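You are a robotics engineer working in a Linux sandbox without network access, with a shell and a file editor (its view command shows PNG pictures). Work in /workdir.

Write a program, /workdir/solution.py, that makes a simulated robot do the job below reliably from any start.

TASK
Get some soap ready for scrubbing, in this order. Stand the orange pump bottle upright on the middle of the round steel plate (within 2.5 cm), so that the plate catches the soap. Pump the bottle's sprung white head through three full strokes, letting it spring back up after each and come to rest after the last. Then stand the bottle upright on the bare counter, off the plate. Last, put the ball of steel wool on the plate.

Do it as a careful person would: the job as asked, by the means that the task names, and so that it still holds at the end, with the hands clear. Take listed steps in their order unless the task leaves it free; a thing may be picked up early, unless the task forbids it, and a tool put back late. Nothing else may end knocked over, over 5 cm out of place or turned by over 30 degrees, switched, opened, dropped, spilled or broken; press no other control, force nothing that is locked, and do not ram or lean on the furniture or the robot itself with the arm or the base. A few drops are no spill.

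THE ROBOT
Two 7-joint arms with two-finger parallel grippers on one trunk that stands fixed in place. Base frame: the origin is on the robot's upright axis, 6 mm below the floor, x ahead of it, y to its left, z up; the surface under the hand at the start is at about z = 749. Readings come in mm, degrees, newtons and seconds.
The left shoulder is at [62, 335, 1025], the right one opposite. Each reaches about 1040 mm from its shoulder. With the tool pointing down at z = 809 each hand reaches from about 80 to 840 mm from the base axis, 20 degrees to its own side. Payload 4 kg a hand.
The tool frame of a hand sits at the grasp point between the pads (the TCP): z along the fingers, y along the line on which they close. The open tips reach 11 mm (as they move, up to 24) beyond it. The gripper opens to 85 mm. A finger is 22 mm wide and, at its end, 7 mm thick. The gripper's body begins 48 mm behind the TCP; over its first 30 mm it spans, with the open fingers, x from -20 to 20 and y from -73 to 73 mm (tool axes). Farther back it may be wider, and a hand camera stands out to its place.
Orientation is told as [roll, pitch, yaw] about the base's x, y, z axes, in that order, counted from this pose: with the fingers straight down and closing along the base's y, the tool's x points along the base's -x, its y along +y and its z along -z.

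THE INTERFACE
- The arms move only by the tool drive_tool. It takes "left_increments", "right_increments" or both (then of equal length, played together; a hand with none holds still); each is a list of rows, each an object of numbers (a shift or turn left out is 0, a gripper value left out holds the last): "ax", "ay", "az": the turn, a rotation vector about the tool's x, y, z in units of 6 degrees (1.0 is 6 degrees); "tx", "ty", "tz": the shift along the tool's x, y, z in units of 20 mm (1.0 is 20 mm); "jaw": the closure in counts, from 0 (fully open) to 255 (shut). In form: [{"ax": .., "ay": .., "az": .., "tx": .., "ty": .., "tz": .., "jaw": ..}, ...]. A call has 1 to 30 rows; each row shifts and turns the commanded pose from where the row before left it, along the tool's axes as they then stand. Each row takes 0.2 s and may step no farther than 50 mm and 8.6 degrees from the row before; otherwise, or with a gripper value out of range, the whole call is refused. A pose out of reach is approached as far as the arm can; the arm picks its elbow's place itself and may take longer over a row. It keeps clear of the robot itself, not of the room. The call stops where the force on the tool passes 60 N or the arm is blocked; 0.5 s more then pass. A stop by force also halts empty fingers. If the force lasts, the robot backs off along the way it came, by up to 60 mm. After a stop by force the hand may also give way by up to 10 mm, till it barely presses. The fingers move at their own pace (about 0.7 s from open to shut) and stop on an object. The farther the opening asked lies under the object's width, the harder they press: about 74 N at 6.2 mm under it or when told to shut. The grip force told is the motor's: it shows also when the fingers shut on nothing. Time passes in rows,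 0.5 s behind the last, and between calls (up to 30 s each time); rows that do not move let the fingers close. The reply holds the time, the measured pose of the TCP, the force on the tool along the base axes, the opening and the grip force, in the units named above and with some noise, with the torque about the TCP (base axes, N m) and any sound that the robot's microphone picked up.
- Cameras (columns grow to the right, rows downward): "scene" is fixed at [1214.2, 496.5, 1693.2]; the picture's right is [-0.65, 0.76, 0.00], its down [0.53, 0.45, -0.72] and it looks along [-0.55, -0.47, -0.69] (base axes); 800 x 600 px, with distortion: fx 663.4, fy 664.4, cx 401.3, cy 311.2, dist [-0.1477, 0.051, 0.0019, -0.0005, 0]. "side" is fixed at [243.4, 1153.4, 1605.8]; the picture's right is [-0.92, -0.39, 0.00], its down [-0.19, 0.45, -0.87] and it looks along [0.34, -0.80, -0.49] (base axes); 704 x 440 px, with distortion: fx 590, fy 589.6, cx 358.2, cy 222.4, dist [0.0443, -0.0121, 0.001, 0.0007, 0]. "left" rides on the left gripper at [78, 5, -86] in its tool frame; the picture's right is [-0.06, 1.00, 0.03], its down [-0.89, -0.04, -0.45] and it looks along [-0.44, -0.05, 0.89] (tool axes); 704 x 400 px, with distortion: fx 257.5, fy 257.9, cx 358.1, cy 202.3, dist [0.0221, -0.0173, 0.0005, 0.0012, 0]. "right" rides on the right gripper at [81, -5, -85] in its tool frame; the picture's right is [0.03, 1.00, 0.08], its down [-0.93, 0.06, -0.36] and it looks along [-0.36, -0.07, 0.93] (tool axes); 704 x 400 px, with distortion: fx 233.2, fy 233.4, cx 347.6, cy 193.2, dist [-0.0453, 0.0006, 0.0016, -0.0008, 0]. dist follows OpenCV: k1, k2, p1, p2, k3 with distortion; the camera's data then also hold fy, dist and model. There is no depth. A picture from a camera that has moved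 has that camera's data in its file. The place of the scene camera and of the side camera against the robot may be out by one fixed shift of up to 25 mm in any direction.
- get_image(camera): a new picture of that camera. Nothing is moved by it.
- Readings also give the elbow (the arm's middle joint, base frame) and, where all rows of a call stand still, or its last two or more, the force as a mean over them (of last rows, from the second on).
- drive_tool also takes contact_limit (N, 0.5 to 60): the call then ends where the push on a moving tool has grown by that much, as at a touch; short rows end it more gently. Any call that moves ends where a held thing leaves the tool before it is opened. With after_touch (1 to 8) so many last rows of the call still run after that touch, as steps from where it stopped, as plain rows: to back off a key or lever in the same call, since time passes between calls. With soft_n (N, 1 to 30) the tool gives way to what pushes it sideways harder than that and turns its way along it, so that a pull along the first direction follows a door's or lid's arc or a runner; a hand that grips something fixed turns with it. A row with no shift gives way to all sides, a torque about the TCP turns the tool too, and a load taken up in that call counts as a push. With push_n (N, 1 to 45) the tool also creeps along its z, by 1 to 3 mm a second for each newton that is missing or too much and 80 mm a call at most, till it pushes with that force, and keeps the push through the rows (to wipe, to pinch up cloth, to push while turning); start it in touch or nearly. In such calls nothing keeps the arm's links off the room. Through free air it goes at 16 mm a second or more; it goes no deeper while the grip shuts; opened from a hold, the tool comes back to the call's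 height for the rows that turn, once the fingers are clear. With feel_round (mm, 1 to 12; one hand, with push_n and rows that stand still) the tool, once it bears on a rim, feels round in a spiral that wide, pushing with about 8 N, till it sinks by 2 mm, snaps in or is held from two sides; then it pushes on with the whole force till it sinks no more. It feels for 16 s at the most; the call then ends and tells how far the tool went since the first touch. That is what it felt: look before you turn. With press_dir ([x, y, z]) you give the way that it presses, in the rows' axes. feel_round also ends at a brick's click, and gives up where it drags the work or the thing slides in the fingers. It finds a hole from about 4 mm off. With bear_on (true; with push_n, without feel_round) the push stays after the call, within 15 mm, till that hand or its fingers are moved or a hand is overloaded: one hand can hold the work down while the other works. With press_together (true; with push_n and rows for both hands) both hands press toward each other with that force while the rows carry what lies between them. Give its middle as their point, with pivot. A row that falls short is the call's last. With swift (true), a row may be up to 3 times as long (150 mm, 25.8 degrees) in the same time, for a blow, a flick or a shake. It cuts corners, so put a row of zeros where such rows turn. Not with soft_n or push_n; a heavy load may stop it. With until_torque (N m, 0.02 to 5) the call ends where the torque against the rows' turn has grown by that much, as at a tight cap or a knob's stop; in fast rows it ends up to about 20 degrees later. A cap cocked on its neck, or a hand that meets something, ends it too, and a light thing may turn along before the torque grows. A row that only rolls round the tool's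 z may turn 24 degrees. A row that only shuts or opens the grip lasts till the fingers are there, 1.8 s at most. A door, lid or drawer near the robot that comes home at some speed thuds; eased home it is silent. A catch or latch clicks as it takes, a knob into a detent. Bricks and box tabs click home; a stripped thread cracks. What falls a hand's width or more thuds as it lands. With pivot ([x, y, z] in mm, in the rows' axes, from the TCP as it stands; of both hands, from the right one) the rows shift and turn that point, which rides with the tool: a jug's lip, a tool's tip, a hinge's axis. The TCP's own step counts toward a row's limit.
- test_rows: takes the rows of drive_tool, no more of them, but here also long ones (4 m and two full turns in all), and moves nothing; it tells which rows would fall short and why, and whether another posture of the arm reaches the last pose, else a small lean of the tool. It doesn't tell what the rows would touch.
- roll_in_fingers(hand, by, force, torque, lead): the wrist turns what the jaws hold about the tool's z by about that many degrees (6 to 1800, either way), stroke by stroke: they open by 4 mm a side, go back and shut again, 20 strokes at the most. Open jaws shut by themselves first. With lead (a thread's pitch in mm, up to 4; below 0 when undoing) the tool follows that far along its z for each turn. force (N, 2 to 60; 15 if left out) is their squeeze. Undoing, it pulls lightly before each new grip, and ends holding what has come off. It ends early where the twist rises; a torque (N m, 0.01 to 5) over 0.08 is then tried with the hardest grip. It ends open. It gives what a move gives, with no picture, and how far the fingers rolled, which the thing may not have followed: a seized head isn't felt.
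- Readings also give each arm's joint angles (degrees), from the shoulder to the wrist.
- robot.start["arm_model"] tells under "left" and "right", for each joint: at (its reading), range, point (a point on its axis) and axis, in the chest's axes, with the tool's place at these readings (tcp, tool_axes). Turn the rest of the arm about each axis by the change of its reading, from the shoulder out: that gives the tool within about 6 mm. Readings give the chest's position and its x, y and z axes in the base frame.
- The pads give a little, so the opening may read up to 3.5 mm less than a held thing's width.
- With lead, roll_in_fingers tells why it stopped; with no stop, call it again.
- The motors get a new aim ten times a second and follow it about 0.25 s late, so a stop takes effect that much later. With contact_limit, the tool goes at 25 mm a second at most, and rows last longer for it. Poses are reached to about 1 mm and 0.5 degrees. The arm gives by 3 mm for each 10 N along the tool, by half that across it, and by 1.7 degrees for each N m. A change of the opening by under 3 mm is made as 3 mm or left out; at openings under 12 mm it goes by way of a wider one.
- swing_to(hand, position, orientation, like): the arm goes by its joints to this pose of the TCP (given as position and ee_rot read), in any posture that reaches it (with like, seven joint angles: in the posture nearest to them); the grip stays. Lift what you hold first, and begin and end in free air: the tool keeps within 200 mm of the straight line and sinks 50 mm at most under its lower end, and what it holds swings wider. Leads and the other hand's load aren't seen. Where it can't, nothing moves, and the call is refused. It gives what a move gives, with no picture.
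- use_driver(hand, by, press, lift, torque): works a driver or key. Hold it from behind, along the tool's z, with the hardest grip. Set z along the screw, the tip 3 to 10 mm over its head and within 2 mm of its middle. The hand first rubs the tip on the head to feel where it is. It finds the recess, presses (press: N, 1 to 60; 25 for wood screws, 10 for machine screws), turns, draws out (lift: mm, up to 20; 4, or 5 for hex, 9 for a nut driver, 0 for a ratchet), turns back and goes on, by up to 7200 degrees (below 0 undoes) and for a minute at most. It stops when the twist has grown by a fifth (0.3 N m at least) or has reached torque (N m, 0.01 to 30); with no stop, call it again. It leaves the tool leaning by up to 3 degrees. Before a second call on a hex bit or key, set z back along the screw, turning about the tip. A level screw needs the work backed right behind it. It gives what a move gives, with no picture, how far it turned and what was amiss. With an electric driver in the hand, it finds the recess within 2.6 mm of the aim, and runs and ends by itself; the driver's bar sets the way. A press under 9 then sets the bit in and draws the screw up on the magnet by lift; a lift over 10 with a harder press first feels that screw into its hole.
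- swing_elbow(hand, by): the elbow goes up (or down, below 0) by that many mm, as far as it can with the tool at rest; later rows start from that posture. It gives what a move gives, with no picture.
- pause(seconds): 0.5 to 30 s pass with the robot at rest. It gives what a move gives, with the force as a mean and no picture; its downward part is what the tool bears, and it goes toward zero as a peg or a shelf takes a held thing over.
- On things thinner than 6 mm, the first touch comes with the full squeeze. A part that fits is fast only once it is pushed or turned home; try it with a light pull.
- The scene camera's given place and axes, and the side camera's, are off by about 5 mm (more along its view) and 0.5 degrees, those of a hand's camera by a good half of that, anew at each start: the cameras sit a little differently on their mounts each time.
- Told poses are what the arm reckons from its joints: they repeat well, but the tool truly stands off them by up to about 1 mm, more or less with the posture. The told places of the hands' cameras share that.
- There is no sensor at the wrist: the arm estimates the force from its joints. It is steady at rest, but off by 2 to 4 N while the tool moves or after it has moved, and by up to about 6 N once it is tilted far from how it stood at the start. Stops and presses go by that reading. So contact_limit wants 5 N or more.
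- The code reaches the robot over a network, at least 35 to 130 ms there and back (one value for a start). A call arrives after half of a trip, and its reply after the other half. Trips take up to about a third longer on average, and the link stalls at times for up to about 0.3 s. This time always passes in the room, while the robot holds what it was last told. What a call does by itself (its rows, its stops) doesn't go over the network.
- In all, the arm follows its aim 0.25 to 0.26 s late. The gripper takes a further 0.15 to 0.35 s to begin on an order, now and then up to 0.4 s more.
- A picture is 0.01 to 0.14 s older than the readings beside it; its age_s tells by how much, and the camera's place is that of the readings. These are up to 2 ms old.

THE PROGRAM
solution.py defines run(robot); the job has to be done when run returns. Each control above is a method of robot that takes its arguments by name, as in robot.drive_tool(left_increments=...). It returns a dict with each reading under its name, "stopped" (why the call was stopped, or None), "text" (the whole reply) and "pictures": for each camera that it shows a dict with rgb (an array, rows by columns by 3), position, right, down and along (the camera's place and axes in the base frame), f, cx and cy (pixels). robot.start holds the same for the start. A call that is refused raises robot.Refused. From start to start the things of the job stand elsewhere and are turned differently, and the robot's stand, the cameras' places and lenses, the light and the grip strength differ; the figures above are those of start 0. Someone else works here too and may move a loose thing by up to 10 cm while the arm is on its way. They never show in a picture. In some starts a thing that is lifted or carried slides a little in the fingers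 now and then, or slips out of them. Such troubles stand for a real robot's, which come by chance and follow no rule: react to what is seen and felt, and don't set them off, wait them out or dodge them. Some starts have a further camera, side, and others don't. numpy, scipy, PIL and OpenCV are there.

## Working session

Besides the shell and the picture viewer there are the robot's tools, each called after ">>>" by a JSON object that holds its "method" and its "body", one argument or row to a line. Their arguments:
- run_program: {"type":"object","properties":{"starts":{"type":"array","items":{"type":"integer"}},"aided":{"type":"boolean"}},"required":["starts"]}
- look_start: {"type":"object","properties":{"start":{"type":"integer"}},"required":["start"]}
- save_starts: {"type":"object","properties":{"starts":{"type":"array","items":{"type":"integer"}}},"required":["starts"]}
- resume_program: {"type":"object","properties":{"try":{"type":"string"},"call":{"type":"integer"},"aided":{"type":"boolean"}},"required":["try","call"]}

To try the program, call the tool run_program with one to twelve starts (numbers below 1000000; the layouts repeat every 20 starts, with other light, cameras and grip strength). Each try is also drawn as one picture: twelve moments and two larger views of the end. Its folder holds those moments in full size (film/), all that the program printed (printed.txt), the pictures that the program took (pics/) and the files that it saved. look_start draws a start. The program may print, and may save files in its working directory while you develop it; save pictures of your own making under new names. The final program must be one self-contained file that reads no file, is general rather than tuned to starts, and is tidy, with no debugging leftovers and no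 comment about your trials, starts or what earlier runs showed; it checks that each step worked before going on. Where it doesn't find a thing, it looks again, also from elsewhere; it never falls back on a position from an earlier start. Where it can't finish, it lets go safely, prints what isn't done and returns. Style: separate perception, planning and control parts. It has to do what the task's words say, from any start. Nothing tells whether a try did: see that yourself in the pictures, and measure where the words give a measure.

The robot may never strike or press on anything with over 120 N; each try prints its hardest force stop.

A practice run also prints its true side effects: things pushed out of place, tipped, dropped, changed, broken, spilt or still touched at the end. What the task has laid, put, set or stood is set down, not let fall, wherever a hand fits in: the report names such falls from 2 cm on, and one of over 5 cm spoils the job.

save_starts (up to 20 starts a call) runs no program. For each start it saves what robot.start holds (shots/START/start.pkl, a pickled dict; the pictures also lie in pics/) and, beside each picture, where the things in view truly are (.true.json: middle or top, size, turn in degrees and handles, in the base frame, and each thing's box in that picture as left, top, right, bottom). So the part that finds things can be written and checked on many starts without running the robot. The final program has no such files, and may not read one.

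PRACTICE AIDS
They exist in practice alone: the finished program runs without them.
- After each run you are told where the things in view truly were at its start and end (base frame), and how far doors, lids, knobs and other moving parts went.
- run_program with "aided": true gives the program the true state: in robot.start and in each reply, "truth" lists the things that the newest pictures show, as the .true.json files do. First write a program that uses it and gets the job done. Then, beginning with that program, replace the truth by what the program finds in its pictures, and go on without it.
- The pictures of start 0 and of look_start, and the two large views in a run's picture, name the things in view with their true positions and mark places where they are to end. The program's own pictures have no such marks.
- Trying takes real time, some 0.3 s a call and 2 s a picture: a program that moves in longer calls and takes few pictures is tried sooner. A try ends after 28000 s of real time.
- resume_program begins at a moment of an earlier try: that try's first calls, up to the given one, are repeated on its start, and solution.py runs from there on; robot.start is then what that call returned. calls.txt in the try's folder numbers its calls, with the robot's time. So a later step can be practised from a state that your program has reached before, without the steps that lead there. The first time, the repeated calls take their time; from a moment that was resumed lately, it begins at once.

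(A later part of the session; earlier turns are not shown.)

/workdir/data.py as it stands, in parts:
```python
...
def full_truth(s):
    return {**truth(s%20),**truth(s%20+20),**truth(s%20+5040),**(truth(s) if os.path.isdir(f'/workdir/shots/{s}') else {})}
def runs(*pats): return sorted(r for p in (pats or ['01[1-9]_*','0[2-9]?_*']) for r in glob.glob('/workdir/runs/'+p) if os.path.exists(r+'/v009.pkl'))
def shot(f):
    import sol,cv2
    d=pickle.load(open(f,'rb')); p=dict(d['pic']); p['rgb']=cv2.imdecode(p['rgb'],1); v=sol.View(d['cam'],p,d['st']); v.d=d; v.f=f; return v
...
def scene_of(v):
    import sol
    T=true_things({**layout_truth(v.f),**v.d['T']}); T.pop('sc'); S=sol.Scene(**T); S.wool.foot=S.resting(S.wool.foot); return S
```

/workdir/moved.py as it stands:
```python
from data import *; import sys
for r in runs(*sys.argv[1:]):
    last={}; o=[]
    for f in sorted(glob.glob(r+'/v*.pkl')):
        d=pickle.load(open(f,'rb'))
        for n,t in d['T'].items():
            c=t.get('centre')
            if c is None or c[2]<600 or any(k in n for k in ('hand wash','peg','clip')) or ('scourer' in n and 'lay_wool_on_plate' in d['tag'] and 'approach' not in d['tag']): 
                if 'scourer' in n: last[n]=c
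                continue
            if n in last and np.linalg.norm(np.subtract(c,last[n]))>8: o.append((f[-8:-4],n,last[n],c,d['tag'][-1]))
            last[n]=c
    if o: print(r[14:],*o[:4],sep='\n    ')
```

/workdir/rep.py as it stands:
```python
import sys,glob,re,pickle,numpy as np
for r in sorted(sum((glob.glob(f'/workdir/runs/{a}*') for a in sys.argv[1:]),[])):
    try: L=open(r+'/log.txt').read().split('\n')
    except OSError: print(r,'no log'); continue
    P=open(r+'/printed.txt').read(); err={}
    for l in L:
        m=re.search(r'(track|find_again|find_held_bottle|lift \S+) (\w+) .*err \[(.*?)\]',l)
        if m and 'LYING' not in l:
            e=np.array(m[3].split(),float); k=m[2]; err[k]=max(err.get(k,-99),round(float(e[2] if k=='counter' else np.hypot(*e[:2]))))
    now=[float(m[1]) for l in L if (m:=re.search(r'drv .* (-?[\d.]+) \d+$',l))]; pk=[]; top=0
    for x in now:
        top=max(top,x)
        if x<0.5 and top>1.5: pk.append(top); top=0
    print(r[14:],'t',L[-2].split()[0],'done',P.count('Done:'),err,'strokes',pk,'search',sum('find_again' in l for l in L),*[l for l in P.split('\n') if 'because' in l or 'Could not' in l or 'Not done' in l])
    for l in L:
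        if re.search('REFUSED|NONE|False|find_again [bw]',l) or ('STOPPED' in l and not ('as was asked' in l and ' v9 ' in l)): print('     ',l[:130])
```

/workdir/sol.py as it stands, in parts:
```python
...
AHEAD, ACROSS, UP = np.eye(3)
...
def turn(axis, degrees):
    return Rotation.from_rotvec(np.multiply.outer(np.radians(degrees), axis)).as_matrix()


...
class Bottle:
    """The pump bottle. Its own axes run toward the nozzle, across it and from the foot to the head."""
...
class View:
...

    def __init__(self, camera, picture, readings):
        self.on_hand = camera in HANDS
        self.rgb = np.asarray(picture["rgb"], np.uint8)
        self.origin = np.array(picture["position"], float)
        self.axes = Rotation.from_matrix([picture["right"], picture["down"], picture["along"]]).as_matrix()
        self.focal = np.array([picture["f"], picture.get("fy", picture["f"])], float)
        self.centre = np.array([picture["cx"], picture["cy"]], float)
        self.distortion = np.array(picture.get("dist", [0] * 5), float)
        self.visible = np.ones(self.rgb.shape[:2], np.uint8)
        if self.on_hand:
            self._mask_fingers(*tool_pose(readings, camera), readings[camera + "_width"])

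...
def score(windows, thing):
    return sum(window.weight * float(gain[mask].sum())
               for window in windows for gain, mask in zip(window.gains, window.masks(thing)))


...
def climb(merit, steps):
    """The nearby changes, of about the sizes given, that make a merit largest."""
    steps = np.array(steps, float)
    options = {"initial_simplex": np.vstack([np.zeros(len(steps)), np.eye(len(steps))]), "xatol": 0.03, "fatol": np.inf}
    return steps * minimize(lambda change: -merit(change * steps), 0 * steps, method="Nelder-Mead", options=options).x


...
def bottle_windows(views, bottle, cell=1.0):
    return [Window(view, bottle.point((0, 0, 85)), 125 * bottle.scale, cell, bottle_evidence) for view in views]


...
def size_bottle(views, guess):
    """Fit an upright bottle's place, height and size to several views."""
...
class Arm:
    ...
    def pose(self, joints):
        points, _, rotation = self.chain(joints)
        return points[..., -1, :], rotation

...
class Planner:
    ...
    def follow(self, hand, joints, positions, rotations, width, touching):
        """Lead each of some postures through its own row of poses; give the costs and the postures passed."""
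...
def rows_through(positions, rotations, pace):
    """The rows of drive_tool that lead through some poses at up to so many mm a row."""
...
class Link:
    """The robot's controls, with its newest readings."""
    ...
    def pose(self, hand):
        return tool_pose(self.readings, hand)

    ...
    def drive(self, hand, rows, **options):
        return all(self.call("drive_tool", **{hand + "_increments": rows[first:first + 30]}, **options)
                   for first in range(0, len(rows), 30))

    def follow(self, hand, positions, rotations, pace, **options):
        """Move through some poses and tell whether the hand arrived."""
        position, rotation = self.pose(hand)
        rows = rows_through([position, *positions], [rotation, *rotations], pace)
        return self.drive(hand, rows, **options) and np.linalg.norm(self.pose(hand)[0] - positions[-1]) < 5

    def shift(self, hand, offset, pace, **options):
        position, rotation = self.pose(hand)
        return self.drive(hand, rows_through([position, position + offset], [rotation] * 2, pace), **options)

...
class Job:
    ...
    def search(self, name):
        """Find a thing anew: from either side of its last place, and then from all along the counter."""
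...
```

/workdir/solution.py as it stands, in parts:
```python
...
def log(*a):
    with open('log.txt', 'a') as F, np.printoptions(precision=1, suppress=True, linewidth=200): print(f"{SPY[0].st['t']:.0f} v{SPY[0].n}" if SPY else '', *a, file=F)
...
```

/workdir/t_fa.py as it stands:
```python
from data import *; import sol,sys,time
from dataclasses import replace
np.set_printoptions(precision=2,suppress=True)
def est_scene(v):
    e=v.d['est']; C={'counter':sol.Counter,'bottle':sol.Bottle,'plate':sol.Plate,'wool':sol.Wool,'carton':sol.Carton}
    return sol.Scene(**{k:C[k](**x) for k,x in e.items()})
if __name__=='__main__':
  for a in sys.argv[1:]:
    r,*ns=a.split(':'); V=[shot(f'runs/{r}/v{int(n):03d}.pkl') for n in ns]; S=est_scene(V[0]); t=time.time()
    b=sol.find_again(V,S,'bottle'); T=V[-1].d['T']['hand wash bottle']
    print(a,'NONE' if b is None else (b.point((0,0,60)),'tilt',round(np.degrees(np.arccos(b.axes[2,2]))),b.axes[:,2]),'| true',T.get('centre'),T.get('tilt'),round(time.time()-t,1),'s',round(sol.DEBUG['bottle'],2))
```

>>> {"method": "run_program", "body": {
  "starts": [1,2,4,8,11,13,15,16],
  "aided": true
}}

```text
start 1: the program ran to its end; ended at 318 s after 207 calls; force stops 0; side effects: none; picture: runs/018_start1/film.png
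truly, at the start (base frame, mm): hand wash bottle middle [548.0, -170.0, 835.0], turned -112.0 degrees; steel side plate middle [758.0, -307.0, 775.0], turned 79.0 degrees; hand wash pump middle [526.0, -161.0, 937.0], slid to -0.0 (shut 0.0, open 17.0); utility counter top [781.0, -74.0, 767.0], turned 133.0 degrees; steel scourer middle [902.0, 30.0, 785.0]; lantern charging cradle middle [515.0, -378.0, 781.0], turned -137.0 degrees; lantern charger wall switch middle [654.0, -512.0, 942.0], turned to -11.0 degrees (shut -11.0, open 11.0); lantern charging cradle plug middle [596.0, -574.0, 938.0], turned -137.0 degrees
truly, at the end (base frame, mm): hand wash bottle middle [519.0, -164.0, 835.0], turned -37.0 degrees; steel side plate middle [751.0, -307.0, 775.0], turned 78.0 degrees; hand wash pump middle [505.0, -182.0, 937.0], slid to -0.0 (shut 0.0, open 17.0); utility counter top [781.0, -74.0, 767.0], turned 133.0 degrees; steel scourer middle [749.0, -304.0, 789.0]; yard door bolt middle [247.0, -615.0, 1036.0], slid to 0.0 (shut 0.0, open 53.0)
truly, parts that move: hand wash pump slides from 0 (shut) to 17 (open) mm: -0 at the start, -0 to 16.9 on the way, -0 at the end; lantern charger wall switch turns from -11 (shut) to 11 (open) degrees: -11 at the start, -11 to -11 on the way, -11 at the end; yard door bolt slides from 0 (shut) to 53 (open) mm: 0 at the start, 0 to 0 on the way, 0 at the end; top utility drawer slides from 0 (shut) to 338 (open) mm: 0 at the start, 0 to 0 on the way, 0 at the end
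Done: find the things
Done: feel the counter's height
Done: stand the bottle on the plate
Done: pump three full strokes
Done: stand the bottle on the bare counter
Could not put the steel wool on the plate: the arm cannot carry the wool to its place
Done: put the steel wool on the plate
Done: check the result

start 2: the program ran to its end; ended at 373 s after 229 calls; force stops 0; side effects: none; picture: runs/018_start2/film.png
truly, at the start (base frame, mm): hand wash bottle middle [702.0, -131.0, 927.0], turned 15.0 degrees; steel side plate middle [662.0, 74.0, 867.0], turned -132.0 degrees; hand wash pump middle [708.0, -154.0, 1028.0], slid to -0.0 (shut 0.0, open 17.0); utility counter top [751.0, 42.0, 859.0], turned 139.0 degrees; steel scourer middle [759.0, 225.0, 877.0]; lantern charging cradle middle [524.0, -287.0, 875.0], turned -131.0 degrees; yard door bolt middle [287.0, -552.0, 1162.0], slid to 0.0 (shut 0.0, open 52.0); lantern charger wall switch middle [675.0, -404.0, 1057.0], turned to -11.0 degrees (shut -11.0, open 11.0)
truly, at the end (base frame, mm): hand wash bottle middle [518.0, -47.0, 927.0], turned 68.0 degrees; steel side plate middle [661.0, 86.0, 867.0], turned -133.0 degrees; hand wash pump middle [539.0, -56.0, 1028.0], slid to -0.0 (shut 0.0, open 17.0); utility counter top [751.0, 42.0, 859.0], turned 139.0 degrees; steel scourer middle [658.0, 65.0, 881.0]; yard door bolt middle [287.0, -552.0, 1162.0], slid to 0.0 (shut 0.0, open 52.0); lantern charging cradle middle [524.0, -287.0, 875.0], turned -131.0 degrees; lantern charger wall switch middle [675.0, -404.0, 1057.0], turned to -11.0 degrees (shut -11.0, open 11.0); lantern charging cradle plug middle [625.0, -472.0, 1052.0], turned -131.0 degrees
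truly, parts that move: hand wash pump slides from 0 (shut) to 17 (open) mm: -0 at the start, -0 to 16.8 on the way, -0 at the end; yard door bolt slides from 0 (shut) to 52 (open) mm: 0 at the start, 0 to 0 on the way, 0 at the end; lantern charger wall switch turns from -11 (shut) to 11 (open) degrees: -11 at the start, -11 to -11 on the way, -11 at the end; top utility drawer slides from 0 (shut) to 336 (open) mm: 0 at the start, 0 to 0 on the way, 0 at the end
Done: find the things
Done: feel the counter's height
Done: stand the bottle on the plate
Done: pump three full strokes
Done: stand the bottle on the bare counter
Could not put the steel wool on the plate: the arm cannot carry the wool to its place
Done: put the steel wool on the plate
Done: check the result

start 4: the program ran to its end; ended at 281 s after 183 calls; force stops 0; side effects: none; picture: runs/018_start4/film.png
truly, at the start (base frame, mm): hand wash bottle middle [702.0, -89.0, 824.0], turned 32.0 degrees; steel side plate middle [591.0, 62.0, 771.0], turned 43.0 degrees; hand wash pump middle [713.0, -107.0, 914.0], slid to -0.0 (shut 0.0, open 15.0); utility counter top [734.0, 45.0, 763.0], turned 140.0 degrees; steel scourer middle [786.0, 223.0, 780.0]; checked towel middle [462.0, 606.0, 1061.0], its own corners [[571.0, 532.0, 936.0], [378.0, 702.0, 929.0], [348.0, 673.0, 927.0], [552.0, 518.0, 923.0]], 9% lying open; lantern charger wall switch middle [670.0, -354.0, 942.0], turned to -11.0 degrees (shut -11.0, open 11.0); yard door bolt middle [324.0, -489.0, 1037.0], slid to 0.0 (shut 0.0, open 47.0); lantern charging cradle plug middle [626.0, -415.0, 937.0], turned -130.0 degrees; lantern charging cradle middle [533.0, -251.0, 778.0], turned -130.0 degrees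; lantern charging cradle cord middle [602.0, -381.0, 809.0]
truly, at the end (base frame, mm): hand wash bottle middle [680.0, -73.0, 824.0], turned 58.0 degrees; steel side plate middle [591.0, 62.0, 771.0], turned 43.0 degrees; hand wash pump middle [698.0, -84.0, 914.0], slid to -0.0 (shut 0.0, open 15.0); utility counter top [734.0, 45.0, 763.0], turned 140.0 degrees; steel scourer middle [589.0, 63.0, 783.0]; yard door bolt middle [324.0, -489.0, 1037.0], slid to 0.0 (shut 0.0, open 47.0)
truly, parts that move: hand wash pump slides from 0 (shut) to 15 (open) mm: -0 at the start, -0 to 15 on the way, -0 at the end; lantern charger wall switch turns from -11 (shut) to 11 (open) degrees: -11 at the start, -11 to -11 on the way, -11 at the end; yard door bolt slides from 0 (shut) to 47 (open) mm: 0 at the start, 0 to 0 on the way, 0 at the end; top utility drawer slides from 0 (shut) to 300 (open) mm: 0 at the start, 0 to 0 on the way, 0 at the end
Done: find the things
Done: feel the counter's height
Done: stand the bottle on the plate
Done: pump three full strokes
Done: stand the bottle on the bare counter
Done: put the steel wool on the plate
Done: check the result

start 8: the program ran to its end; ended at 626 s after 450 calls; force stops 0; side effects: none; picture: runs/018_start8/film.png
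truly, at the start (base frame, mm): hand wash bottle middle [375.0, -242.0, 824.0], turned 107.0 degrees; steel side plate middle [732.0, -179.0, 769.0], turned 109.0 degrees; hand wash pump middle [395.0, -235.0, 916.0], slid to -0.0 (shut 0.0, open 15.0); utility counter top [775.0, -15.0, 762.0], turned 133.0 degrees; steel scourer middle [699.0, 87.0, 779.0]; yard door bolt middle [301.0, -507.0, 1030.0], slid to 0.0 (shut 0.0, open 48.0); lantern charging cradle plug middle [613.0, -466.0, 933.0], turned -137.0 degrees; lantern charger wall switch middle [665.0, -410.0, 937.0], turned to -11.0 degrees (shut -11.0, open 11.0); lantern charging cradle middle [539.0, -290.0, 777.0], turned -137.0 degrees; lantern charging cradle cord middle [593.0, -430.0, 805.0]
truly, at the end (base frame, mm): hand wash bottle middle [832.0, -136.0, 828.0], turned 112.0 degrees; steel side plate middle [820.0, -142.0, 769.0], turned 108.0 degrees; hand wash pump middle [851.0, -128.0, 919.0], slid to -0.0 (shut 0.0, open 15.0); utility counter top [775.0, -15.0, 762.0], turned 133.0 degrees; steel scourer middle [699.0, 87.0, 779.0]; checked towel middle [565.0, 582.0, 1049.0], its own corners [[670.0, 493.0, 920.0], [490.0, 683.0, 908.0], [461.0, 668.0, 921.0], [645.0, 484.0, 911.0]], 9% lying open; yard door bolt middle [301.0, -507.0, 1030.0], slid to 0.0 (shut 0.0, open 48.0)
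truly, parts that move: hand wash pump slides from 0 (shut) to 15 (open) mm: -0 at the start, -0 to 14.8 on the way, -0 at the end; yard door bolt slides from 0 (shut) to 48 (open) mm: 0 at the start, 0 to 0 on the way, 0 at the end; lantern charger wall switch turns from -11 (shut) to 11 (open) degrees: -11 at the start, -11 to -11 on the way, -11 at the end; top utility drawer slides from 0 (shut) to 304 (open) mm: 0 at the start, 0 to 0 on the way, 0 at the end
Done: find the things
Done: feel the counter's height
Could not stand the bottle on the plate: the arm cannot carry the bottle to its place
Done: stand the bottle on the plate
Could not pump three full strokes: only 0 full strokes were made
Could not pump three full strokes: only 0 full strokes were made
Not done: pump three full strokes; stand the bottle on the bare counter; put the steel wool on the plate; check the result

start 11: the program ran to its end; ended at 288 s after 176 calls; force stops 0; side effects: none; picture: runs/018_start11/film.png
truly, at the start (base frame, mm): hand wash bottle middle [602.0, -76.0, 777.0], turned -177.0 degrees; steel side plate middle [730.0, 86.0, 722.0], turned 46.0 degrees; hand wash pump middle [600.0, -55.0, 869.0], slid to -0.0 (shut 0.0, open 15.0); utility counter top [748.0, 48.0, 715.0], turned 139.0 degrees; steel scourer middle [837.0, 184.0, 732.0]; lantern charger wall switch middle [674.0, -358.0, 882.0], turned to -11.0 degrees (shut -11.0, open 11.0); lantern charging cradle plug middle [628.0, -419.0, 878.0], turned -131.0 degrees; lantern charging cradle middle [537.0, -250.0, 729.0], turned -131.0 degrees; lantern charging cradle cord middle [605.0, -387.0, 754.0]; yard door bolt middle [319.0, -488.0, 970.0], slid to 0.0 (shut 0.0,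 open 48.0)
truly, at the end (base frame, mm): hand wash bottle middle [660.0, -42.0, 777.0], turned -129.0 degrees; steel side plate middle [689.0, 126.0, 722.0], turned 47.0 degrees; hand wash pump middle [643.0, -29.0, 869.0], slid to -0.0 (shut 0.0, open 15.0); utility counter top [748.0, 48.0, 715.0], turned 139.0 degrees; steel scourer middle [687.0, 129.0, 736.0]; yard door bolt middle [319.0, -488.0, 970.0], slid to 0.0 (shut 0.0, open 48.0)
truly, parts that move: hand wash pump slides from 0 (shut) to 15 (open) mm: -0 at the start, -0 to 15.3 on the way, -0 at the end; lantern charger wall switch turns from -11 (shut) to 11 (open) degrees: -11 at the start, -11 to -11 on the way, -11 at the end; yard door bolt slides from 0 (shut) to 48 (open) mm: 0 at the start, 0 to 0 on the way, 0 at the end; top utility drawer slides from 0 (shut) to 305 (open) mm: 0 at the start, 0 to 0 on the way, 0 at the end
Done: find the things
Done: feel the counter's height
Could not stand the bottle on the plate: the arm cannot carry the bottle to its place
Done: stand the bottle on the plate
Done: pump three full strokes
Done: stand the bottle on the bare counter
Done: put the steel wool on the plate
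Done: check the result

start 13: the program ran to its end; ended at 319 s after 195 calls; force stops 0; side effects: none; picture: runs/018_start13/film.png
truly, at the start (base frame, mm): hand wash bottle middle [363.0, -215.0, 770.0], turned -98.0 degrees; steel side plate middle [643.0, 25.0, 716.0], turned 28.0 degrees; hand wash pump middle [343.0, -212.0, 862.0], slid to -0.0 (shut 0.0, open 15.0); utility counter top [761.0, 63.0, 708.0], turned 139.0 degrees; steel scourer middle [793.0, 173.0, 725.0]; yard door bolt middle [334.0, -470.0, 958.0], slid to 0.0 (shut 0.0, open 47.0); lantern charging cradle plug middle [642.0, -401.0, 867.0], turned -131.0 degrees; lantern charger wall switch middle [688.0, -340.0, 871.0], turned to -11.0 degrees (shut -11.0, open 11.0); lantern charging cradle middle [552.0, -233.0, 722.0], turned -131.0 degrees; lantern charging cradle cord middle [619.0, -370.0, 746.0]
truly, at the end (base frame, mm): hand wash bottle middle [671.0, -132.0, 770.0], turned -74.0 degrees; steel side plate middle [564.0, -2.0, 716.0], turned 28.0 degrees; hand wash pump middle [651.0, -138.0, 862.0], slid to -0.0 (shut 0.0, open 15.0); utility counter top [761.0, 63.0, 708.0], turned 139.0 degrees; steel scourer middle [560.0, -1.0, 729.0]
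truly, parts that move: hand wash pump slides from 0 (shut) to 15 (open) mm: -0 at the start, -0 to 15.2 on the way, -0 at the end; yard door bolt slides from 0 (shut) to 47 (open) mm: 0 at the start, 0 to 0 on the way, 0 at the end; lantern charger wall switch turns from -11 (shut) to 11 (open) degrees: -11 at the start, -11 to -11 on the way, -11 at the end; laundry cupboard door turns from 0 (shut) to 105 (open) degrees: 0 at the start, 0 to 0 on the way, 0 at the end; top utility drawer slides from 0 (shut) to 304 (open) mm: 0 at the start, 0 to 0 on the way, 0 at the end
Done: find the things
Done: feel the counter's height
Done: stand the bottle on the plate
Done: pump three full strokes
Done: stand the bottle on the bare counter
Done: put the steel wool on the plate
Done: check the result

start 15: the program ran to its end; ended at 273 s after 193 calls; force stops 0; side effects: none; picture: runs/018_start15/film.png
truly, at the start (base frame, mm): hand wash bottle middle [692.0, -136.0, 720.0], turned 128.0 degrees; steel side plate middle [655.0, 81.0, 667.0], turned 4.0 degrees; hand wash pump middle [707.0, -124.0, 809.0], slid to -0.0 (shut 0.0, open 15.0); utility counter top [775.0, 43.0, 660.0], turned 135.0 degrees; steel scourer middle [783.0, 263.0, 676.0]; lantern charging cradle plug middle [634.0, -400.0, 810.0], turned -135.0 degrees; lantern charger wall switch middle [682.0, -344.0, 814.0], turned to -11.0 degrees (shut -11.0, open 11.0); lantern charging cradle middle [556.0, -233.0, 673.0], turned -135.0 degrees; lantern charging cradle cord middle [614.0, -370.0, 695.0]; checked towel middle [550.0, 615.0, 900.0], its own corners [[652.0, 534.0, 774.0], [471.0, 713.0, 766.0], [443.0, 689.0, 772.0], [631.0, 522.0, 766.0]], 10% lying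 open
truly, at the end (base frame, mm): hand wash bottle middle [741.0, -151.0, 720.0], turned 152.0 degrees; steel side plate middle [656.0, 82.0, 667.0], turned 4.0 degrees; hand wash pump middle [751.0, -133.0, 809.0], slid to -0.0 (shut 0.0, open 15.0); utility counter top [775.0, 43.0, 660.0], turned 135.0 degrees; steel scourer middle [658.0, 84.0, 680.0]
truly, parts that move: hand wash pump slides from 0 (shut) to 15 (open) mm: -0 at the start, -0 to 14.8 on the way, -0 at the end; lantern charger wall switch turns from -11 (shut) to 11 (open) degrees: -11 at the start, -11 to -11 on the way, -11 at the end; yard door bolt slides from 0 (shut) to 46 (open) mm: 0 at the start, 0 to 0 on the way, 0 at the end; laundry cupboard door turns from 0 (shut) to 105 (open) degrees: 0 at the start, 0 to 0 on the way, 0 at the end; top utility drawer slides from 0 (shut) to 295 (open) mm: 0 at the start, 0 to 0 on the way, 0 at the end; middle utility drawer slides from 0 (shut) to 295 (open) mm: 0 at the start, 0 to 0 on the way, 0 at the end
Done: find the things
Done: feel the counter's height
Done: stand the bottle on the plate
Done: pump three full strokes
Done: stand the bottle on the bare counter
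Done: put the steel wool on the plate
Done: check the result

start 16: the program ran to its end; ended at 318 s after 206 calls; force stops 0; side effects: none; picture: runs/018_start16/film.png
truly, at the start (base frame, mm): hand wash bottle middle [613.0, -155.0, 830.0], turned -114.0 degrees; steel side plate middle [739.0, -57.0, 777.0], turned 130.0 degrees; hand wash pump middle [594.0, -146.0, 919.0], slid to -0.0 (shut 0.0, open 15.0); utility counter top [807.0, -10.0, 769.0], turned 136.0 degrees; steel scourer middle [883.0, 152.0, 786.0]; yard door bolt middle [370.0, -515.0, 1041.0], slid to 0.0 (shut 0.0, open 46.0); lantern charging cradle plug middle [673.0, -459.0, 942.0], turned -134.0 degrees; lantern charger wall switch middle [720.0, -401.0, 946.0], turned to -11.0 degrees (shut -11.0, open 11.0); lantern charging cradle middle [591.0, -291.0, 784.0], turned -134.0 degrees; lantern charging cradle cord middle [652.0, -424.0, 815.0]; checked towel middle [569.0, 564.0, 1065.0], its own corners [[670.0, 486.0, 942.0], [490.0, 666.0, 940.0], [463.0, 636.0, 927.0], [655.0, 467.0, 928.0]], 9% lying open
truly, at the end (base frame, mm): hand wash bottle middle [552.0, -136.0, 830.0], turned -121.0 degrees; steel side plate middle [745.0, -61.0, 777.0], turned 131.0 degrees; hand wash pump middle [535.0, -126.0, 919.0], slid to -0.0 (shut 0.0, open 15.0); utility counter top [807.0, -10.0, 769.0], turned 136.0 degrees; steel scourer middle [742.0, -60.0, 789.0]; yard door bolt middle [370.0, -515.0, 1041.0], slid to 0.0 (shut 0.0, open 46.0)
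truly, parts that move: hand wash pump slides from 0 (shut) to 15 (open) mm: -0 at the start, -0 to 14.9 on the way, -0 at the end; yard door bolt slides from 0 (shut) to 46 (open) mm: 0 at the start, 0 to 0 on the way, 0 at the end; lantern charger wall switch turns from -11 (shut) to 11 (open) degrees: -11 at the start, -11 to -11 on the way, -11 at the end; bag clip arm turns from 0 (shut) to 60 (open) degrees: -0 at the start, -0 to -0 on the way, -0 at the end; top utility drawer slides from 0 (shut) to 297 (open) mm: 45.5 at the start, 45.5 to 45.5 on the way, 45.5 at the end; bag clip arm turns from 0 (shut) to 60 (open) degrees: -0 at the start, -0 to -0 on the way, -0 at the end; bag clip arm turns from 0 (shut) to 60 (open) degrees: -0 at the start, -0 to -0 on the way, -0 at the end
Done: find the things
Done: feel the counter's height
Done: stand the bottle on the plate
Done: pump three full strokes
Done: stand the bottle on the bare counter
Could not put the steel wool on the plate: the arm cannot carry the wool to its place
Done: put the steel wool on the plate
Done: check the result
```

```bash
cd /workdir && export OMP_NUM_THREADS=1; python3 moved.py '018_*' | cut -c1-130; python3 rep.py 018 | grep -v "find_again\|^  .*STOPPED.*as was asked" | cut -c1-150 | awk '/^018_start8/{c=0} /^018/{k=($1=="018_start8")} {if(!k||c++<12)print}'
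```

```text
018_start1
    ('v035', 'steel scourer', [692.0, -312.0, 823.0], [697.0, -299.0, 789.0], 'approach')
018_start11
    ('v010', 'steel side plate', [730.0, 86.0, 722.0], [689.0, 127.0, 722.0], 'look_at')
018_start13
    ('v010', 'steel side plate', [643.0, 25.0, 716.0], [564.0, -2.0, 716.0], 'look_at')
018_start16
    ('v041', 'steel scourer', [708.0, -4.0, 822.0], [708.0, -9.0, 794.0], 'approach')
018_start2
    ('v043', 'steel side plate', [662.0, 73.0, 867.0], [661.0, 86.0, 867.0], 'approach')
    ('v043', 'steel scourer', [653.0, 125.0, 915.0], [651.0, 130.0, 881.0], 'approach')
018_start8
    ('v010', 'steel side plate', [732.0, -179.0, 769.0], [818.0, -143.0, 769.0], 'look_at')
018_start1 t 314 done 7 {'bottle': 5, 'plate': 6, 'wool': 5, 'counter': 0} strokes [16.9, 16.9, 16.9] search 6 Could not put the steel wool on the pla
      72 v14 HOOK stale False plate [-59.3 -49.7   0. ]
      204 v26 track wool NONE q [17.  0.] (0.0s)
      213 v27 HOOK stale False wool [-9.7 54.9  0. ]
      245 v33 HOOK stale False plate [-67.6   0.    0. ]
018_start11 t 284 done 7 {'bottle': 3, 'plate': 3, 'wool': 2, 'counter': 0} strokes [9.7, 15.3, 15.3, 15.3] search 6 Could not stand the bottle on the
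      70 v14 HOOK stale False plate [ 61.8 -51.9   0. ]
      213 v30 HOOK stale False wool [ 45.5 -38.2   0. ]
      260 v36 HOOK stale False plate [ 9.2 51.9  0. ]
018_start13 t 315 done 7 {'bottle': 8, 'plate': 7, 'wool': 4, 'counter': 0} strokes [15.2, 15.2, 15.2] search 12
      91 v16 HOOK stale False plate [64.5  0.   0. ]
      202 v28 track wool NONE q [35. 17.] (0.0s)
      212 v29 HOOK stale False wool [-38.8 -67.2   0. ]
      248 v35 HOOK stale False plate [65.3 37.7  0. ]
      253 v36 track plate NONE q [12. 11.] (0.0s)
018_start15 t 267 done 7 {'bottle': 6, 'plate': 5, 'wool': 7, 'counter': 0} strokes [14.8, 14.8, 14.8] search 6
      74 v14 HOOK stale False plate [-33.5 -91.9   0. ]
      191 v26 track wool NONE q [17. 15.] (0.0s)
      196 v26 lower -> False (0.0s)
      198 v27 track wool NONE q [17.  0.] (0.0s)
      206 v28 HOOK stale False wool [53.9 31.1  0. ]
      238 v34 HOOK stale False plate [ 13.5 -76.7   0. ]
018_start16 t 314 done 7 {'bottle': 8, 'plate': 9, 'wool': 9, 'counter': 0} strokes [14.9, 14.9, 14.9] search 9 Could not put the steel wool on the pl
      69 v14 track bottle NONE q 0.0 (0.2s)
      94 v19 HOOK stale False plate [-58.   0.   0.]
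      207 v31 lower -> False (0.0s)
      215 v32 lower -> False (0.0s)
      219 v33 HOOK stale False wool [-50.7  42.5   0. ]
      254 v39 HOOK stale False plate [-37.2  44.3   0. ]
018_start2 t 369 done 7 {'bottle': 23, 'plate': 18, 'wool': 6, 'counter': 1} strokes [16.8, 16.8, 16.8] search 12 Could not put the steel wool on the 
      96 v18 HOOK stale False plate [-55.5 -66.1   0. ]
      98 v18 STOPPED drive_tool stopped in row 5 (left hand): the held thing left the tool; the commanded pose is now the measured one
      98 v18 holds -> False (0.0s)
      280 v35 HOOK stale False wool [51.2 18.6  0. ]
      312 v41 HOOK stale False plate [-9.7 54.9  0. ]
018_start4 t 276 done 7 {'bottle': 6, 'plate': 6, 'wool': 4, 'counter': 0} strokes [15.0, 15.0, 15.0] search 9
      70 v14 HOOK stale False plate [ 41.8 -49.8   0. ]
      73 v15 track plate NONE q [24. 13.] (0.0s)
      208 v31 track plate NONE q [23. 12.] (0.0s)
      216 v32 HOOK stale False wool [-49.8  41.8   0. ]
      252 v38 HOOK stale False plate [-29.9 -51.7   0. ]
018_start8 t 617 done 3 {'bottle': 67, 'plate': 7, 'wool': 5, 'counter': 1} strokes [14.8, 14.7, 14.5, 14.3, 13.0, 13.0, 12.8, 13.4, 13.2, 13.3] searc
      77 v14 HOOK stale False plate [-95.8 -16.9   0. ]
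      214 v28 STOPPED drive_tool stopped in row 1 (right hand): the arm was blocked; the commanded pose is now the measured one
      221 v28 press -> False (0.1s)
      258 v33 STOPPED drive_tool stopped in row 10 (right hand): the arm was blocked; the commanded pose is now the measured one
      266 v33 press -> False (0.1s)
      300 v38 STOPPED drive_tool stopped in row 1 (right hand): the arm was blocked; the commanded pose is now the measured one
      307 v38 press -> False (0.1s)
      343 v43 STOPPED drive_tool stopped in row 1 (right hand): the arm was blocked; the commanded pose is now the measured one
      350 v43 press -> False (0.1s)
      394 v48 STOPPED drive_tool stopped in row 1 (right hand): the arm was blocked; the commanded pose is now the measured one
      401 v48 press -> False (0.1s)
```

```bash
cd /workdir && n=$(grep -n "press ->" runs/018_start8/log.txt | head -1 | cut -d: -f1); sed -n "$((n-34)),$((n))p" runs/018_start8/log.txt | cut -c1-160
```

```text
174 v25 track plate [ 812.1 -141.   763.2] 0 err [-6.9  2.   1.2] 0 q [66. 20.] (0.0s)
174 v25 press right tilt 20 cost 2.0 span 0 [   7.   60.  -17.   21.    5.   82. -153.] (0.1s)
192 v25   drv r 3 [800.9, -150.2, 1005.5] [-0.4, -0.1, -0.6] 0.0 38.5 -0.0 0
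193 v25   drv r 1 [800.9, -150.2, 1005.5] [-0.4, 0.0, -0.6] 0.0 38.5 -0.0 0
193 v26 track bottle [ 816.7 -141.8  767.2] 23 err [ 2.7 -1.8  1.2] 2 q 78.0 (0.1s)
196 v26   drv r 11 [816.4, -143.7, 954.8] [0.5, 1.2, 0.2] 0.0 38.9 -0.0 0
196 v27 track bottle [ 817.8 -140.3  767.2] 27 err [ 3.8 -0.3  1.2] 6 q 77.0 (0.1s)
196 v28 track plate [ 818.5 -147.4  763.2] 0 err [-0.5 -4.4  1.2] 0 q [63. 18.] (0.0s)
196 v28 track bottle [ 817.7 -140.6  767.2] 29 err [ 3.7 -0.6  1.2] 8 q 77.0 (0.1s)
197 v28   drv r 1 [816.3, -143.7, 953.2] [-0.8, 0.1, 0.6] 0.0 39.9 -0.0 0
198 v28   drv r 1 [816.2, -143.7, 953.1] [-1.2, 0.1, 3.4] 0.0 40.2 -0.0 0
198 v28   drv r 1 [816.2, -143.7, 952.9] [-2.2, -0.2, 6.3] 0.0 40.0 -0.0 0
199 v28   drv r 1 [816.2, -143.8, 952.9] [-2.7, -0.2, 8.1] 0.0 40.1 -0.0 0
200 v28   drv r 1 [816.4, -143.9, 952.1] [-1.4, 0.6, 10.7] 0.0 40.0 0.7 0
201 v28   drv r 1 [816.4, -144.0, 951.1] [-2.7, 0.2, 11.8] 0.0 39.5 1.6 0
202 v28   drv r 1 [816.6, -143.9, 950.2] [-2.3, -0.3, 12.4] 0.0 39.5 2.4 0
202 v28   drv r 1 [817.0, -143.7, 949.1] [-2.9, 0.7, 14.9] 0.0 39.7 3.6 0
203 v28   drv r 1 [816.8, -143.8, 948.4] [-1.1, 0.2, 15.8] 0.0 39.7 4.1 0
204 v28   drv r 1 [817.1, -143.7, 947.6] [-2.4, -0.1, 15.9] 0.0 39.7 5.0 0
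205 v28   drv r 1 [816.7, -143.8, 946.6] [-0.5, -0.2, 17.8] 0.0 39.7 5.8 0
206 v28   drv r 1 [816.7, -143.7, 945.7] [-2.4, -0.8, 20.1] 0.0 39.8 6.8 0
206 v28   drv r 1 [816.9, -143.7, 944.7] [-3.1, -0.9, 20.4] 0.0 39.8 7.7 0
207 v28   drv r 1 [816.8, -143.7, 943.9] [-3.3, -1.6, 21.8] 0.0 40.0 8.5 0
208 v28   drv r 1 [816.9, -143.4, 943.0] [-1.5, -1.6, 22.9] 0.0 40.2 9.3 0
209 v28   drv r 1 [816.6, -143.7, 941.8] [-1.2, -1.1, 25.1] 0.0 40.1 10.3 0
210 v28   drv r 1 [816.8, -143.9, 941.1] [-1.8, -1.9, 26.7] 0.0 39.9 11.2 0
210 v28   drv r 1 [816.8, -143.7, 940.3] [-1.0, -1.2, 28.9] 0.0 40.2 12.1 0
211 v28   drv r 1 [816.8, -143.5, 939.2] [-0.4, -1.5, 30.0] 0.0 40.0 12.9 0
212 v28   drv r 1 [816.6, -143.6, 938.4] [-0.6, -1.6, 30.3] 0.0 39.9 13.8 0
213 v28   drv r 1 [817.0, -143.7, 937.5] [-0.1, -0.4, 33.1] 0.0 39.6 14.8 0
214 v28   drv r 1 [818.2, -145.0, 953.0] [-2.4, -0.5, 12.8] 0.0 38.8 0.3 0
214 v28 STOPPED drive_tool stopped in row 1 (right hand): the arm was blocked; the commanded pose is now the measured one
216 v28   drv r 9 [821.3, -143.7, 987.7] [0.4, 0.2, -0.6] 0.0 38.6 -0.0 0
218 v28   drv r 7 [816.6, -144.6, 955.9] [2.7, 0.4, -1.1] 0.0 38.9 -0.0 0
221 v28 press -> False (0.1s)
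```

```bash
cd /workdir && grep -h -A2 "survey_scene" runs/018_start*/log.txt | grep survey | tr '\n' ' '; python3 -c "
from data import *
for s in (1,11,13,15,16,2,4,8):
    t=full_truth(s); print(s,round(t['utility counter']['size'][1]/978,3),t['hand wash bottle']['size'],t['hand wash pump'].get('foot_top_z'),t['hand wash bottle']['foot_top_z'])"; n=$(grep -n "press ->" runs/018_start4/log.txt | head -1 | cut -d: -f1); sed -n "$((n-28)),$((n))p" runs/018_start4/log.txt | cut -c1-110; grep -n "" runs/018_start8/calls.txt | sed -n '88,100p' | cut -c1-150; grep -n "push_n" base_exp.py src_old1/* | head
```

```text
30 v9 survey_scene 1.156  31 v9 survey_scene 1.044  30 v9 survey_scene 1.013  31 v9 survey_scene 1.019  31 v9 survey_scene 0.974  33 v9 survey_scene 1.129  30 v9 survey_scene 1.001  32 v9 survey_scene 0.984  1 1.145 [74.0, 74.0, 137.0] None [767.0, 904.0]
11 1.035 [67.0, 67.0, 124.0] None [715.0, 839.0]
13 1.03 [66.0, 66.0, 123.0] None [708.0, 832.0]
15 1.0 [65.0, 65.0, 120.0] None [660.0, 780.0]
16 1.006 [65.0, 65.0, 121.0] None [769.0, 890.0]
2 1.137 [73.0, 73.0, 136.0] None [859.0, 995.0]
4 1.014 [66.0, 66.0, 122.0] None [763.0, 885.0]
8 1.031 [67.0, 67.0, 124.0] None [762.0, 886.0]
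123 v22 track plate [589.2  58.4 762.8] 0 err [-1.8 -3.6 -0.2] 0 q [70. 13.] (0.0s)
123 v22 press right tilt 15 cost 0.8 span 0 [ 49.  52.  18.  34.   0.  92. -78.] (0.1s)
127 v22   drv r 3 [581.9, 70.3, 1008.7] [0.1, 0.1, -0.2] 0.0 25.7 -0.0 0
128 v22   drv r 1 [581.8, 70.7, 1010.4] [-0.9, 0.1, -0.8] 0.0 26.5 -0.0 0
128 v23 track bottle [591.1  61.9 766.8] -33 err [-0.9 -3.1 -0.2] 0 q 69.0 (0.1s)
130 v23   drv r 11 [592.5, 60.4, 956.9] [-1.4, -0.4, 0.5] 0.0 26.1 -0.0 0
130 v24 track bottle [593.   60.5 766.8] -32 err [ 1.  -4.5 -0.2] 1 q 67.0 (0.1s)
130 v25 track plate [587.6  60.  762.8] 0 err [-3.4 -2.  -0.2] 0 q [65. 11.] (0.0s)
130 v25 track bottle [593.2  60.3 766.8] -32 err [ 1.2 -4.7 -0.2] 1 q 62.0 (0.1s)
132 v25   drv r 1 [592.5, 60.4, 954.6] [-1.6, -1.8, 0.1] 0.0 26.2 -0.0 0
133 v25   drv r 1 [592.1, 60.5, 952.3] [-0.4, -0.2, 1.3] 0.0 26.3 -0.0 0
133 v25   drv r 1 [592.2, 60.1, 950.1] [0.0, -0.5, 1.4] 0.0 23.1 -0.0 0
134 v25   drv r 1 [592.2, 60.1, 949.9] [-0.8, -1.0, 4.6] 0.0 23.0 -0.0 0
135 v25   drv r 1 [592.5, 60.2, 949.3] [-2.0, -1.7, 6.7] 0.0 22.9 0.7 0
136 v25   drv r 1 [592.9, 60.6, 948.0] [-1.8, -1.1, 6.7] 0.0 22.4 2.1 0
136 v25   drv r 1 [592.9, 60.3, 946.7] [-1.5, -0.5, 8.0] 0.0 23.6 3.2 0
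137 v25   drv r 1 [592.7, 60.5, 945.2] [-0.5, -1.5, 9.4] 0.0 23.2 4.5 0
138 v25   drv r 1 [592.7, 60.5, 943.9] [-0.1, -0.9, 9.9] 0.0 22.7 5.9 0
139 v25   drv r 1 [592.7, 60.8, 942.2] [0.0, -1.0, 12.1] 0.0 23.1 7.5 0
139 v25   drv r 1 [592.9, 60.7, 941.1] [-1.7, -0.5, 12.9] 0.0 23.2 8.7 0
140 v25   drv r 1 [592.6, 60.7, 939.9] [-1.9, -1.1, 14.0] 0.0 22.7 9.7 0
141 v25   drv r 1 [592.8, 60.4, 938.3] [-0.5, -0.8, 14.9] 0.0 23.0 11.3 0
142 v25   drv r 1 [592.7, 60.5, 936.9] [-0.3, -0.3, 17.0] 0.0 23.1 12.9 0
142 v25   drv r 1 [592.9, 60.6, 935.1] [-1.8, -1.2, 19.6] 0.0 23.1 14.4 0
143 v25   drv r 1 [592.8, 60.5, 934.5] [-1.5, 0.3, 21.1] 0.0 23.1 15.0 0
144 v25   drv r 1 [592.8, 60.5, 934.5] [-1.2, -0.1, 23.3] 0.0 23.0 15.0 0
146 v25   drv r 8 [592.8, 60.7, 957.0] [0.0, 0.6, -0.8] 0.0 26.0 -0.0 0
147 v25   drv r 1 [592.1, 60.3, 957.1] [0.2, -1.1, -0.7] 0.0 25.8 -0.0 0
150 v25 press -> True (0.0s)
88:88 197.6 s drive_tool
89:89 198.4 s drive_tool
90:90 199.2 s drive_tool
91:91 200.0 s drive_tool
92:92 200.8 s drive_tool
93:93 201.6 s drive_tool
94:94 202.5 s drive_tool
95:95 203.3 s drive_tool
96:96 204.1 s drive_tool
97:97 204.8 s drive_tool
98:98 205.6 s drive_tool
99:99 206.4 s drive_tool
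100:100 207.2 s drive_tool
```

```bash
cd /workdir; cp sol.py solution.py && cat >> solution.py <<'EOF'

def run(robot):
    L = Link(robot); h = 'right'; p0, R = L.pose(h); d = (-UP @ R).tolist()
    def show(tag):
        r = L.readings; T = {t['name']: t for t in r.get('truth') or []}
        print(tag, r['t'], r[h + '_position'], r[h + '_force'], T.get('hand wash pump', {}).get('now'), (r.get('stopped') or '')[:60])
    def back():
        L.follow(h, [p0 + 8 * UP], [R], 6); show('   up'); L.follow(h, [p0 + 8 * UP], [R], 6); L.follow(h, [p0], [R], 6)
    for n in (20, 35, 45):
        L.drive(h, [{}] * 15, push_n=n, press_dir=d); show(f'A{n}')
        if n == 20: print(L.readings['text'][:500])
        back()
    L.drive(h, [{}] * 15, push_n=45); show('A45 along z'); back()
    for n in (15, 25, 35, 45, 45):
        L.drive(h, [{}] * 5, push_n=n, press_dir=d); show(f'B{n}')
    back()
    L.shift(h, -60 * UP, 4); show('C'); back()
EOF
```

```text
(no output)
```

>>> {"method": "resume_program", "body": {
  "try": "018_start8",
  "call": 87,
  "aided": true
}}

```text
start 8: the program ran to its end; ended at 244 s after 28 calls; force stops 0; side effects: the hand isn't clear of hand wash pump; picture: runs/019_start8/film.png
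truly, at the start (base frame, mm): hand wash bottle middle [375.0, -242.0, 824.0], turned 107.0 degrees; steel side plate middle [732.0, -179.0, 769.0], turned 109.0 degrees; hand wash pump middle [395.0, -235.0, 916.0], slid to -0.0 (shut 0.0, open 15.0); utility counter top [775.0, -15.0, 762.0], turned 133.0 degrees; steel scourer middle [699.0, 87.0, 779.0]; yard door bolt middle [301.0, -507.0, 1030.0], slid to 0.0 (shut 0.0, open 48.0); lantern charging cradle plug middle [613.0, -466.0, 933.0], turned -137.0 degrees; lantern charger wall switch middle [665.0, -410.0, 937.0], turned to -11.0 degrees (shut -11.0, open 11.0); lantern charging cradle middle [539.0, -290.0, 777.0], turned -137.0 degrees; lantern charging cradle cord middle [593.0, -430.0, 805.0]
truly, at the end (base frame, mm): hand wash bottle middle [784.0, -154.0, 828.0], turned 112.0 degrees; steel side plate middle [819.0, -143.0, 769.0], turned 108.0 degrees; hand wash pump middle [804.0, -146.0, 919.0], slid to -0.0 (shut 0.0, open 15.0); utility counter top [775.0, -15.0, 762.0], turned 133.0 degrees; steel scourer middle [699.0, 87.0, 779.0]; washing powder box middle [916.0, 35.0, 876.0], turned -136.0 degrees; lantern charger wall switch middle [665.0, -410.0, 937.0], turned to -11.0 degrees (shut -11.0, open 11.0); checked towel middle [565.0, 582.0, 1049.0], its own corners [[670.0, 493.0, 920.0], [490.0, 683.0, 908.0], [461.0, 668.0, 921.0], [645.0, 484.0, 911.0]], 9% lying open; lantern charging cradle middle [539.0, -290.0, 777.0], turned -137.0 degrees; lantern charging cradle plug middle [613.0, -466.0, 933.0], turned -137.0 degrees; lantern charging cradle cord middle [593.0, -430.0, 805.0]; clothes peg middle [971.0, 202.0, 771.0], turned -179.0 degrees; clothes peg middle [965.0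, 224.0, 771.0], turned -179.0 degrees
truly, parts that move: hand wash pump slides from 0 (shut) to 15 (open) mm: -0 at the start, -0 to 15.2 on the way, -0 at the end; yard door bolt slides from 0 (shut) to 48 (open) mm: 0 at the start, 0 to 0 on the way, 0 at the end; lantern charger wall switch turns from -11 (shut) to 11 (open) degrees: -11 at the start, -11 to -11 on the way, -11 at the end; top utility drawer slides from 0 (shut) to 304 (open) mm: 0 at the start, 0 to 0 on the way, 0 at the end
A20 200.4 [817.0, -143.7, 945.7] [-1.9, -0.5, 19.1] 6.7 
t: 200.4
left_position: [389.9, 328.6, 1218.3]
left_ee_rot: [0.0, 5.0, 179.8]
left_force: [0.2, 0.5, 0.9]
left_mean force: [0.15, 0.5, 0.89]
left_wrist_torque: [-0.19, -0.03, -0.08]
left_width: 0.0
left_grip_force: 28.4
left_joint angles: [6.5, -0.2, 6.4, 75.3, 0.1, 99.9, 0.1]
left_elbow: [59.9, 335.1, 1445.9]
right_position: [817.0, -143.7, 945.7]
right_ee_rot: [-0.8, -20.8, 50.2]
right_force: [-1.9, -0.5, 19.1]
right_mean force: [-2.77, -0.48, 15.7]
right_wrist_torque: [-0.05, 0.25, 0.25]
righ
   up 201.6 [817.3, -144.6, 951.7] [2.2, -0.3, 10.2] 0.8 
A35 207.0 [817.5, -143.2, 937.4] [-7.0, -3.3, 34.1] 15.2 
   up 208.4 [816.9, -142.9, 945.5] [-0.6, -1.4, 18.1] 7.0 
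A45 214.4 [818.9, -145.5, 949.3] [-2.9, -1.7, 13.3] 2.9 stopped in row 15 (right hand): the arm was blocked; the com
   up 215.6 [816.9, -142.9, 953.0] [1.4, -2.7, 4.2] -0.0 
A45 along z 221.5 [839.2, -125.6, 955.6] [-1.2, 1.5, 5.4] -0.0 stopped in row 15 (right hand): the arm was blocked; the com
   up 223.1 [816.9, -142.8, 952.8] [2.5, 1.8, 5.6] -0.0 
B15 226.4 [817.1, -143.6, 950.2] [-1.7, 0.6, 12.6] 2.5 
B25 228.0 [818.6, -143.1, 945.0] [-2.2, -0.3, 21.5] 7.7 
B35 229.6 [820.9, -142.8, 938.9] [-4.1, 1.3, 30.8] 13.7 
B45 231.7 [825.4, -143.2, 952.8] [-1.7, -1.2, 10.4] 0.1 stopped in row 5 (right hand): the arm was blocked; the comm
B45 233.3 [831.3, -140.9, 939.5] [0.7, 0.2, 28.6] 12.7 
   up 234.9 [815.5, -144.0, 947.4] [4.8, 0.6, 17.5] 5.1 
C 240.9 [826.0, -141.0, 948.0] [2.2, 0.9, 13.0] 4.0 stopped in row 15 (right hand): the arm was blocked; the com
   up 242.1 [815.5, -143.8, 952.9] [1.3, 1.4, 3.7] -0.0
```

```bash
cd /workdir && export OMP_NUM_THREADS=1; cat > t_tmp.py <<'EOF'
from t_fa import *; import re
from multiprocessing import Pool
def f(r):
    V=[shot(x) for x in sorted(glob.glob(r+'/v*.pkl'))[:10]]; S=est_scene(V[-1]); V=[v for v in V if v.on_hand and (v.d['tag'][0] in('survey','__init__'))]; T=scene_of(V[0]).bottle
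    g=sol.size_bottle(V,replace(T,scale=1.05,girth=1.05)); a=(1000*(g.scale-T.scale),1000*(g.girth-T.scale),g.foot[2]-T.foot[2])
    g=replace(g,foot=np.r_[g.foot[:2],T.foot[2]]); W=sol.bottle_windows(V,g)
    ch=lambda by: sol.Bottle(g.foot+(by[0],by[1],0),sol.turn(sol.UP,g.yaw+by[4]),g.scale+by[2],g.girth+by[3])
    for step in (4,2): g=ch(sol.climb(lambda by: sol.score(W,ch(by))-1e5*(ch(by).girth-ch(by).scale)**2,step*np.array([1,1,.01,.01,1.5])))
    F=[(float(m[2]),float(m[1])) for l in open(r+'/log.txt') if (m:=re.search(r'drv . 1 \[.*?\] \[.*, (\S+)\] .* (-?[\d.]+) \d+$',l))]; top=max(F)[0]; F=np.array([x for x in F if 2<x[0]<top-0.5] or [(0,0),(1,0)])
    return r[14:],np.r_[a,1000*(g.scale-T.scale),1000*(g.girth-T.scale),np.polyval(np.polyfit(*F.T,1),[0,top])]
R=dict(Pool(2).map(f,runs('01[4-8]_*'))); np.set_printoptions(precision=0)
print(np.percentile(list(R.values()),[0,10,50,90,100],axis=0))
for k,v in R.items():
    if abs(v[0])>18 or abs(v[3])>15: print(k,v)
print(sorted(round(v[-1]) for v in R.values()))
EOF
python3 t_tmp.py; cp sol.py solution.py && cat >> solution.py <<'EOF'

def run(robot):
    L = Link(robot); h = 'right'; p0, R = L.pose(h)
    def show(tag):
        r = L.readings; T = {t['name']: t for t in r.get('truth') or []}
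        print(tag, r['t'], r[h + '_position'], r[h + '_force'], T.get('hand wash pump', {}).get('now'), T.get('hand wash bottle', {}).get('centre'), (r.get('stopped') or '')[:90])
    for extra in (20, 30, 45):
        L.shift(h, -45 * UP, 4); show('down')
        L.drive(h, rows_through([0 * UP, -extra * UP, -extra * UP, -extra * UP, 0 * UP], [R] * 5, 4)); show(f'dip {extra}')
        L.shift(h, 55 * UP, 6); L.follow(h, [p0], [R], 6); show('  up')
EOF
```

```text
[[-45. -36.  -6. -33. -33.   0.   0.]
 [-23. -25.  -4. -29. -27.   2.   8.]
 [ -0.  -2.  -2.  -7.   0.   6.  22.]
 [  7.  11.   7.   9.  13.   9.  33.]
 [ 19.  29.   9.  19.  27.  11.  33.]]
014_start17 [  1.  10.  -6. -33.  -1.   6.  21.]
015_start12 [ -2.  -7.  -4. -30.   3.   2.   8.]
015_start2 [-8.  1.  8. 16.  9.  8. 33.]
015_start4 [ -7. -36.   6.  19. -27.   4.  19.]
015_start7 [  3.  -0.  -4. -22.  -1.   0.   0.]
016_start12 [  1.  -7.  -5. -30.  -7.   1.   8.]
016_start5 [ -0.  11.  -4. -26.   7.   9.  33.]
016_start7 [  4.   0.  -4. -17.   1.  11.  33.]
016_start9 [-23. -23.   9.   8. -28.   0.   0.]
017_start12 [  3.  -3.  -5. -27.  -3.   4.   9.]
017_start5 [-12.   9.  -4. -29.   8.   9.  32.]
017_start7 [ -0.   1.  -4. -19.  -6.  10.  33.]
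017_start9 [-28. -27.   9.   5. -28.   6.  20.]
018_start13 [-21. -14.   1. -15. -10.   6.  24.]
018_start15 [19. 13. -4. -8. 18.  9. 30.]
018_start16 [-27. -25.   1. -24. -33.   7.  24.]
018_start2 [-5.  3.  7. 18.  8.  9. 33.]
018_start4 [-22. -32.   7.   9. -25.   5.  20.]
018_start8 [-45. -16.   5.  -9. -17.   9.  33.]
[0, 0, 4, 8, 8, 9, 9, 12, 16, 17, 19, 20, 20, 20, 21, 22, 22, 24, 24, 29, 29, 30, 30, 30, 30, 32, 33, 33, 33, 33, 33, 33]
```

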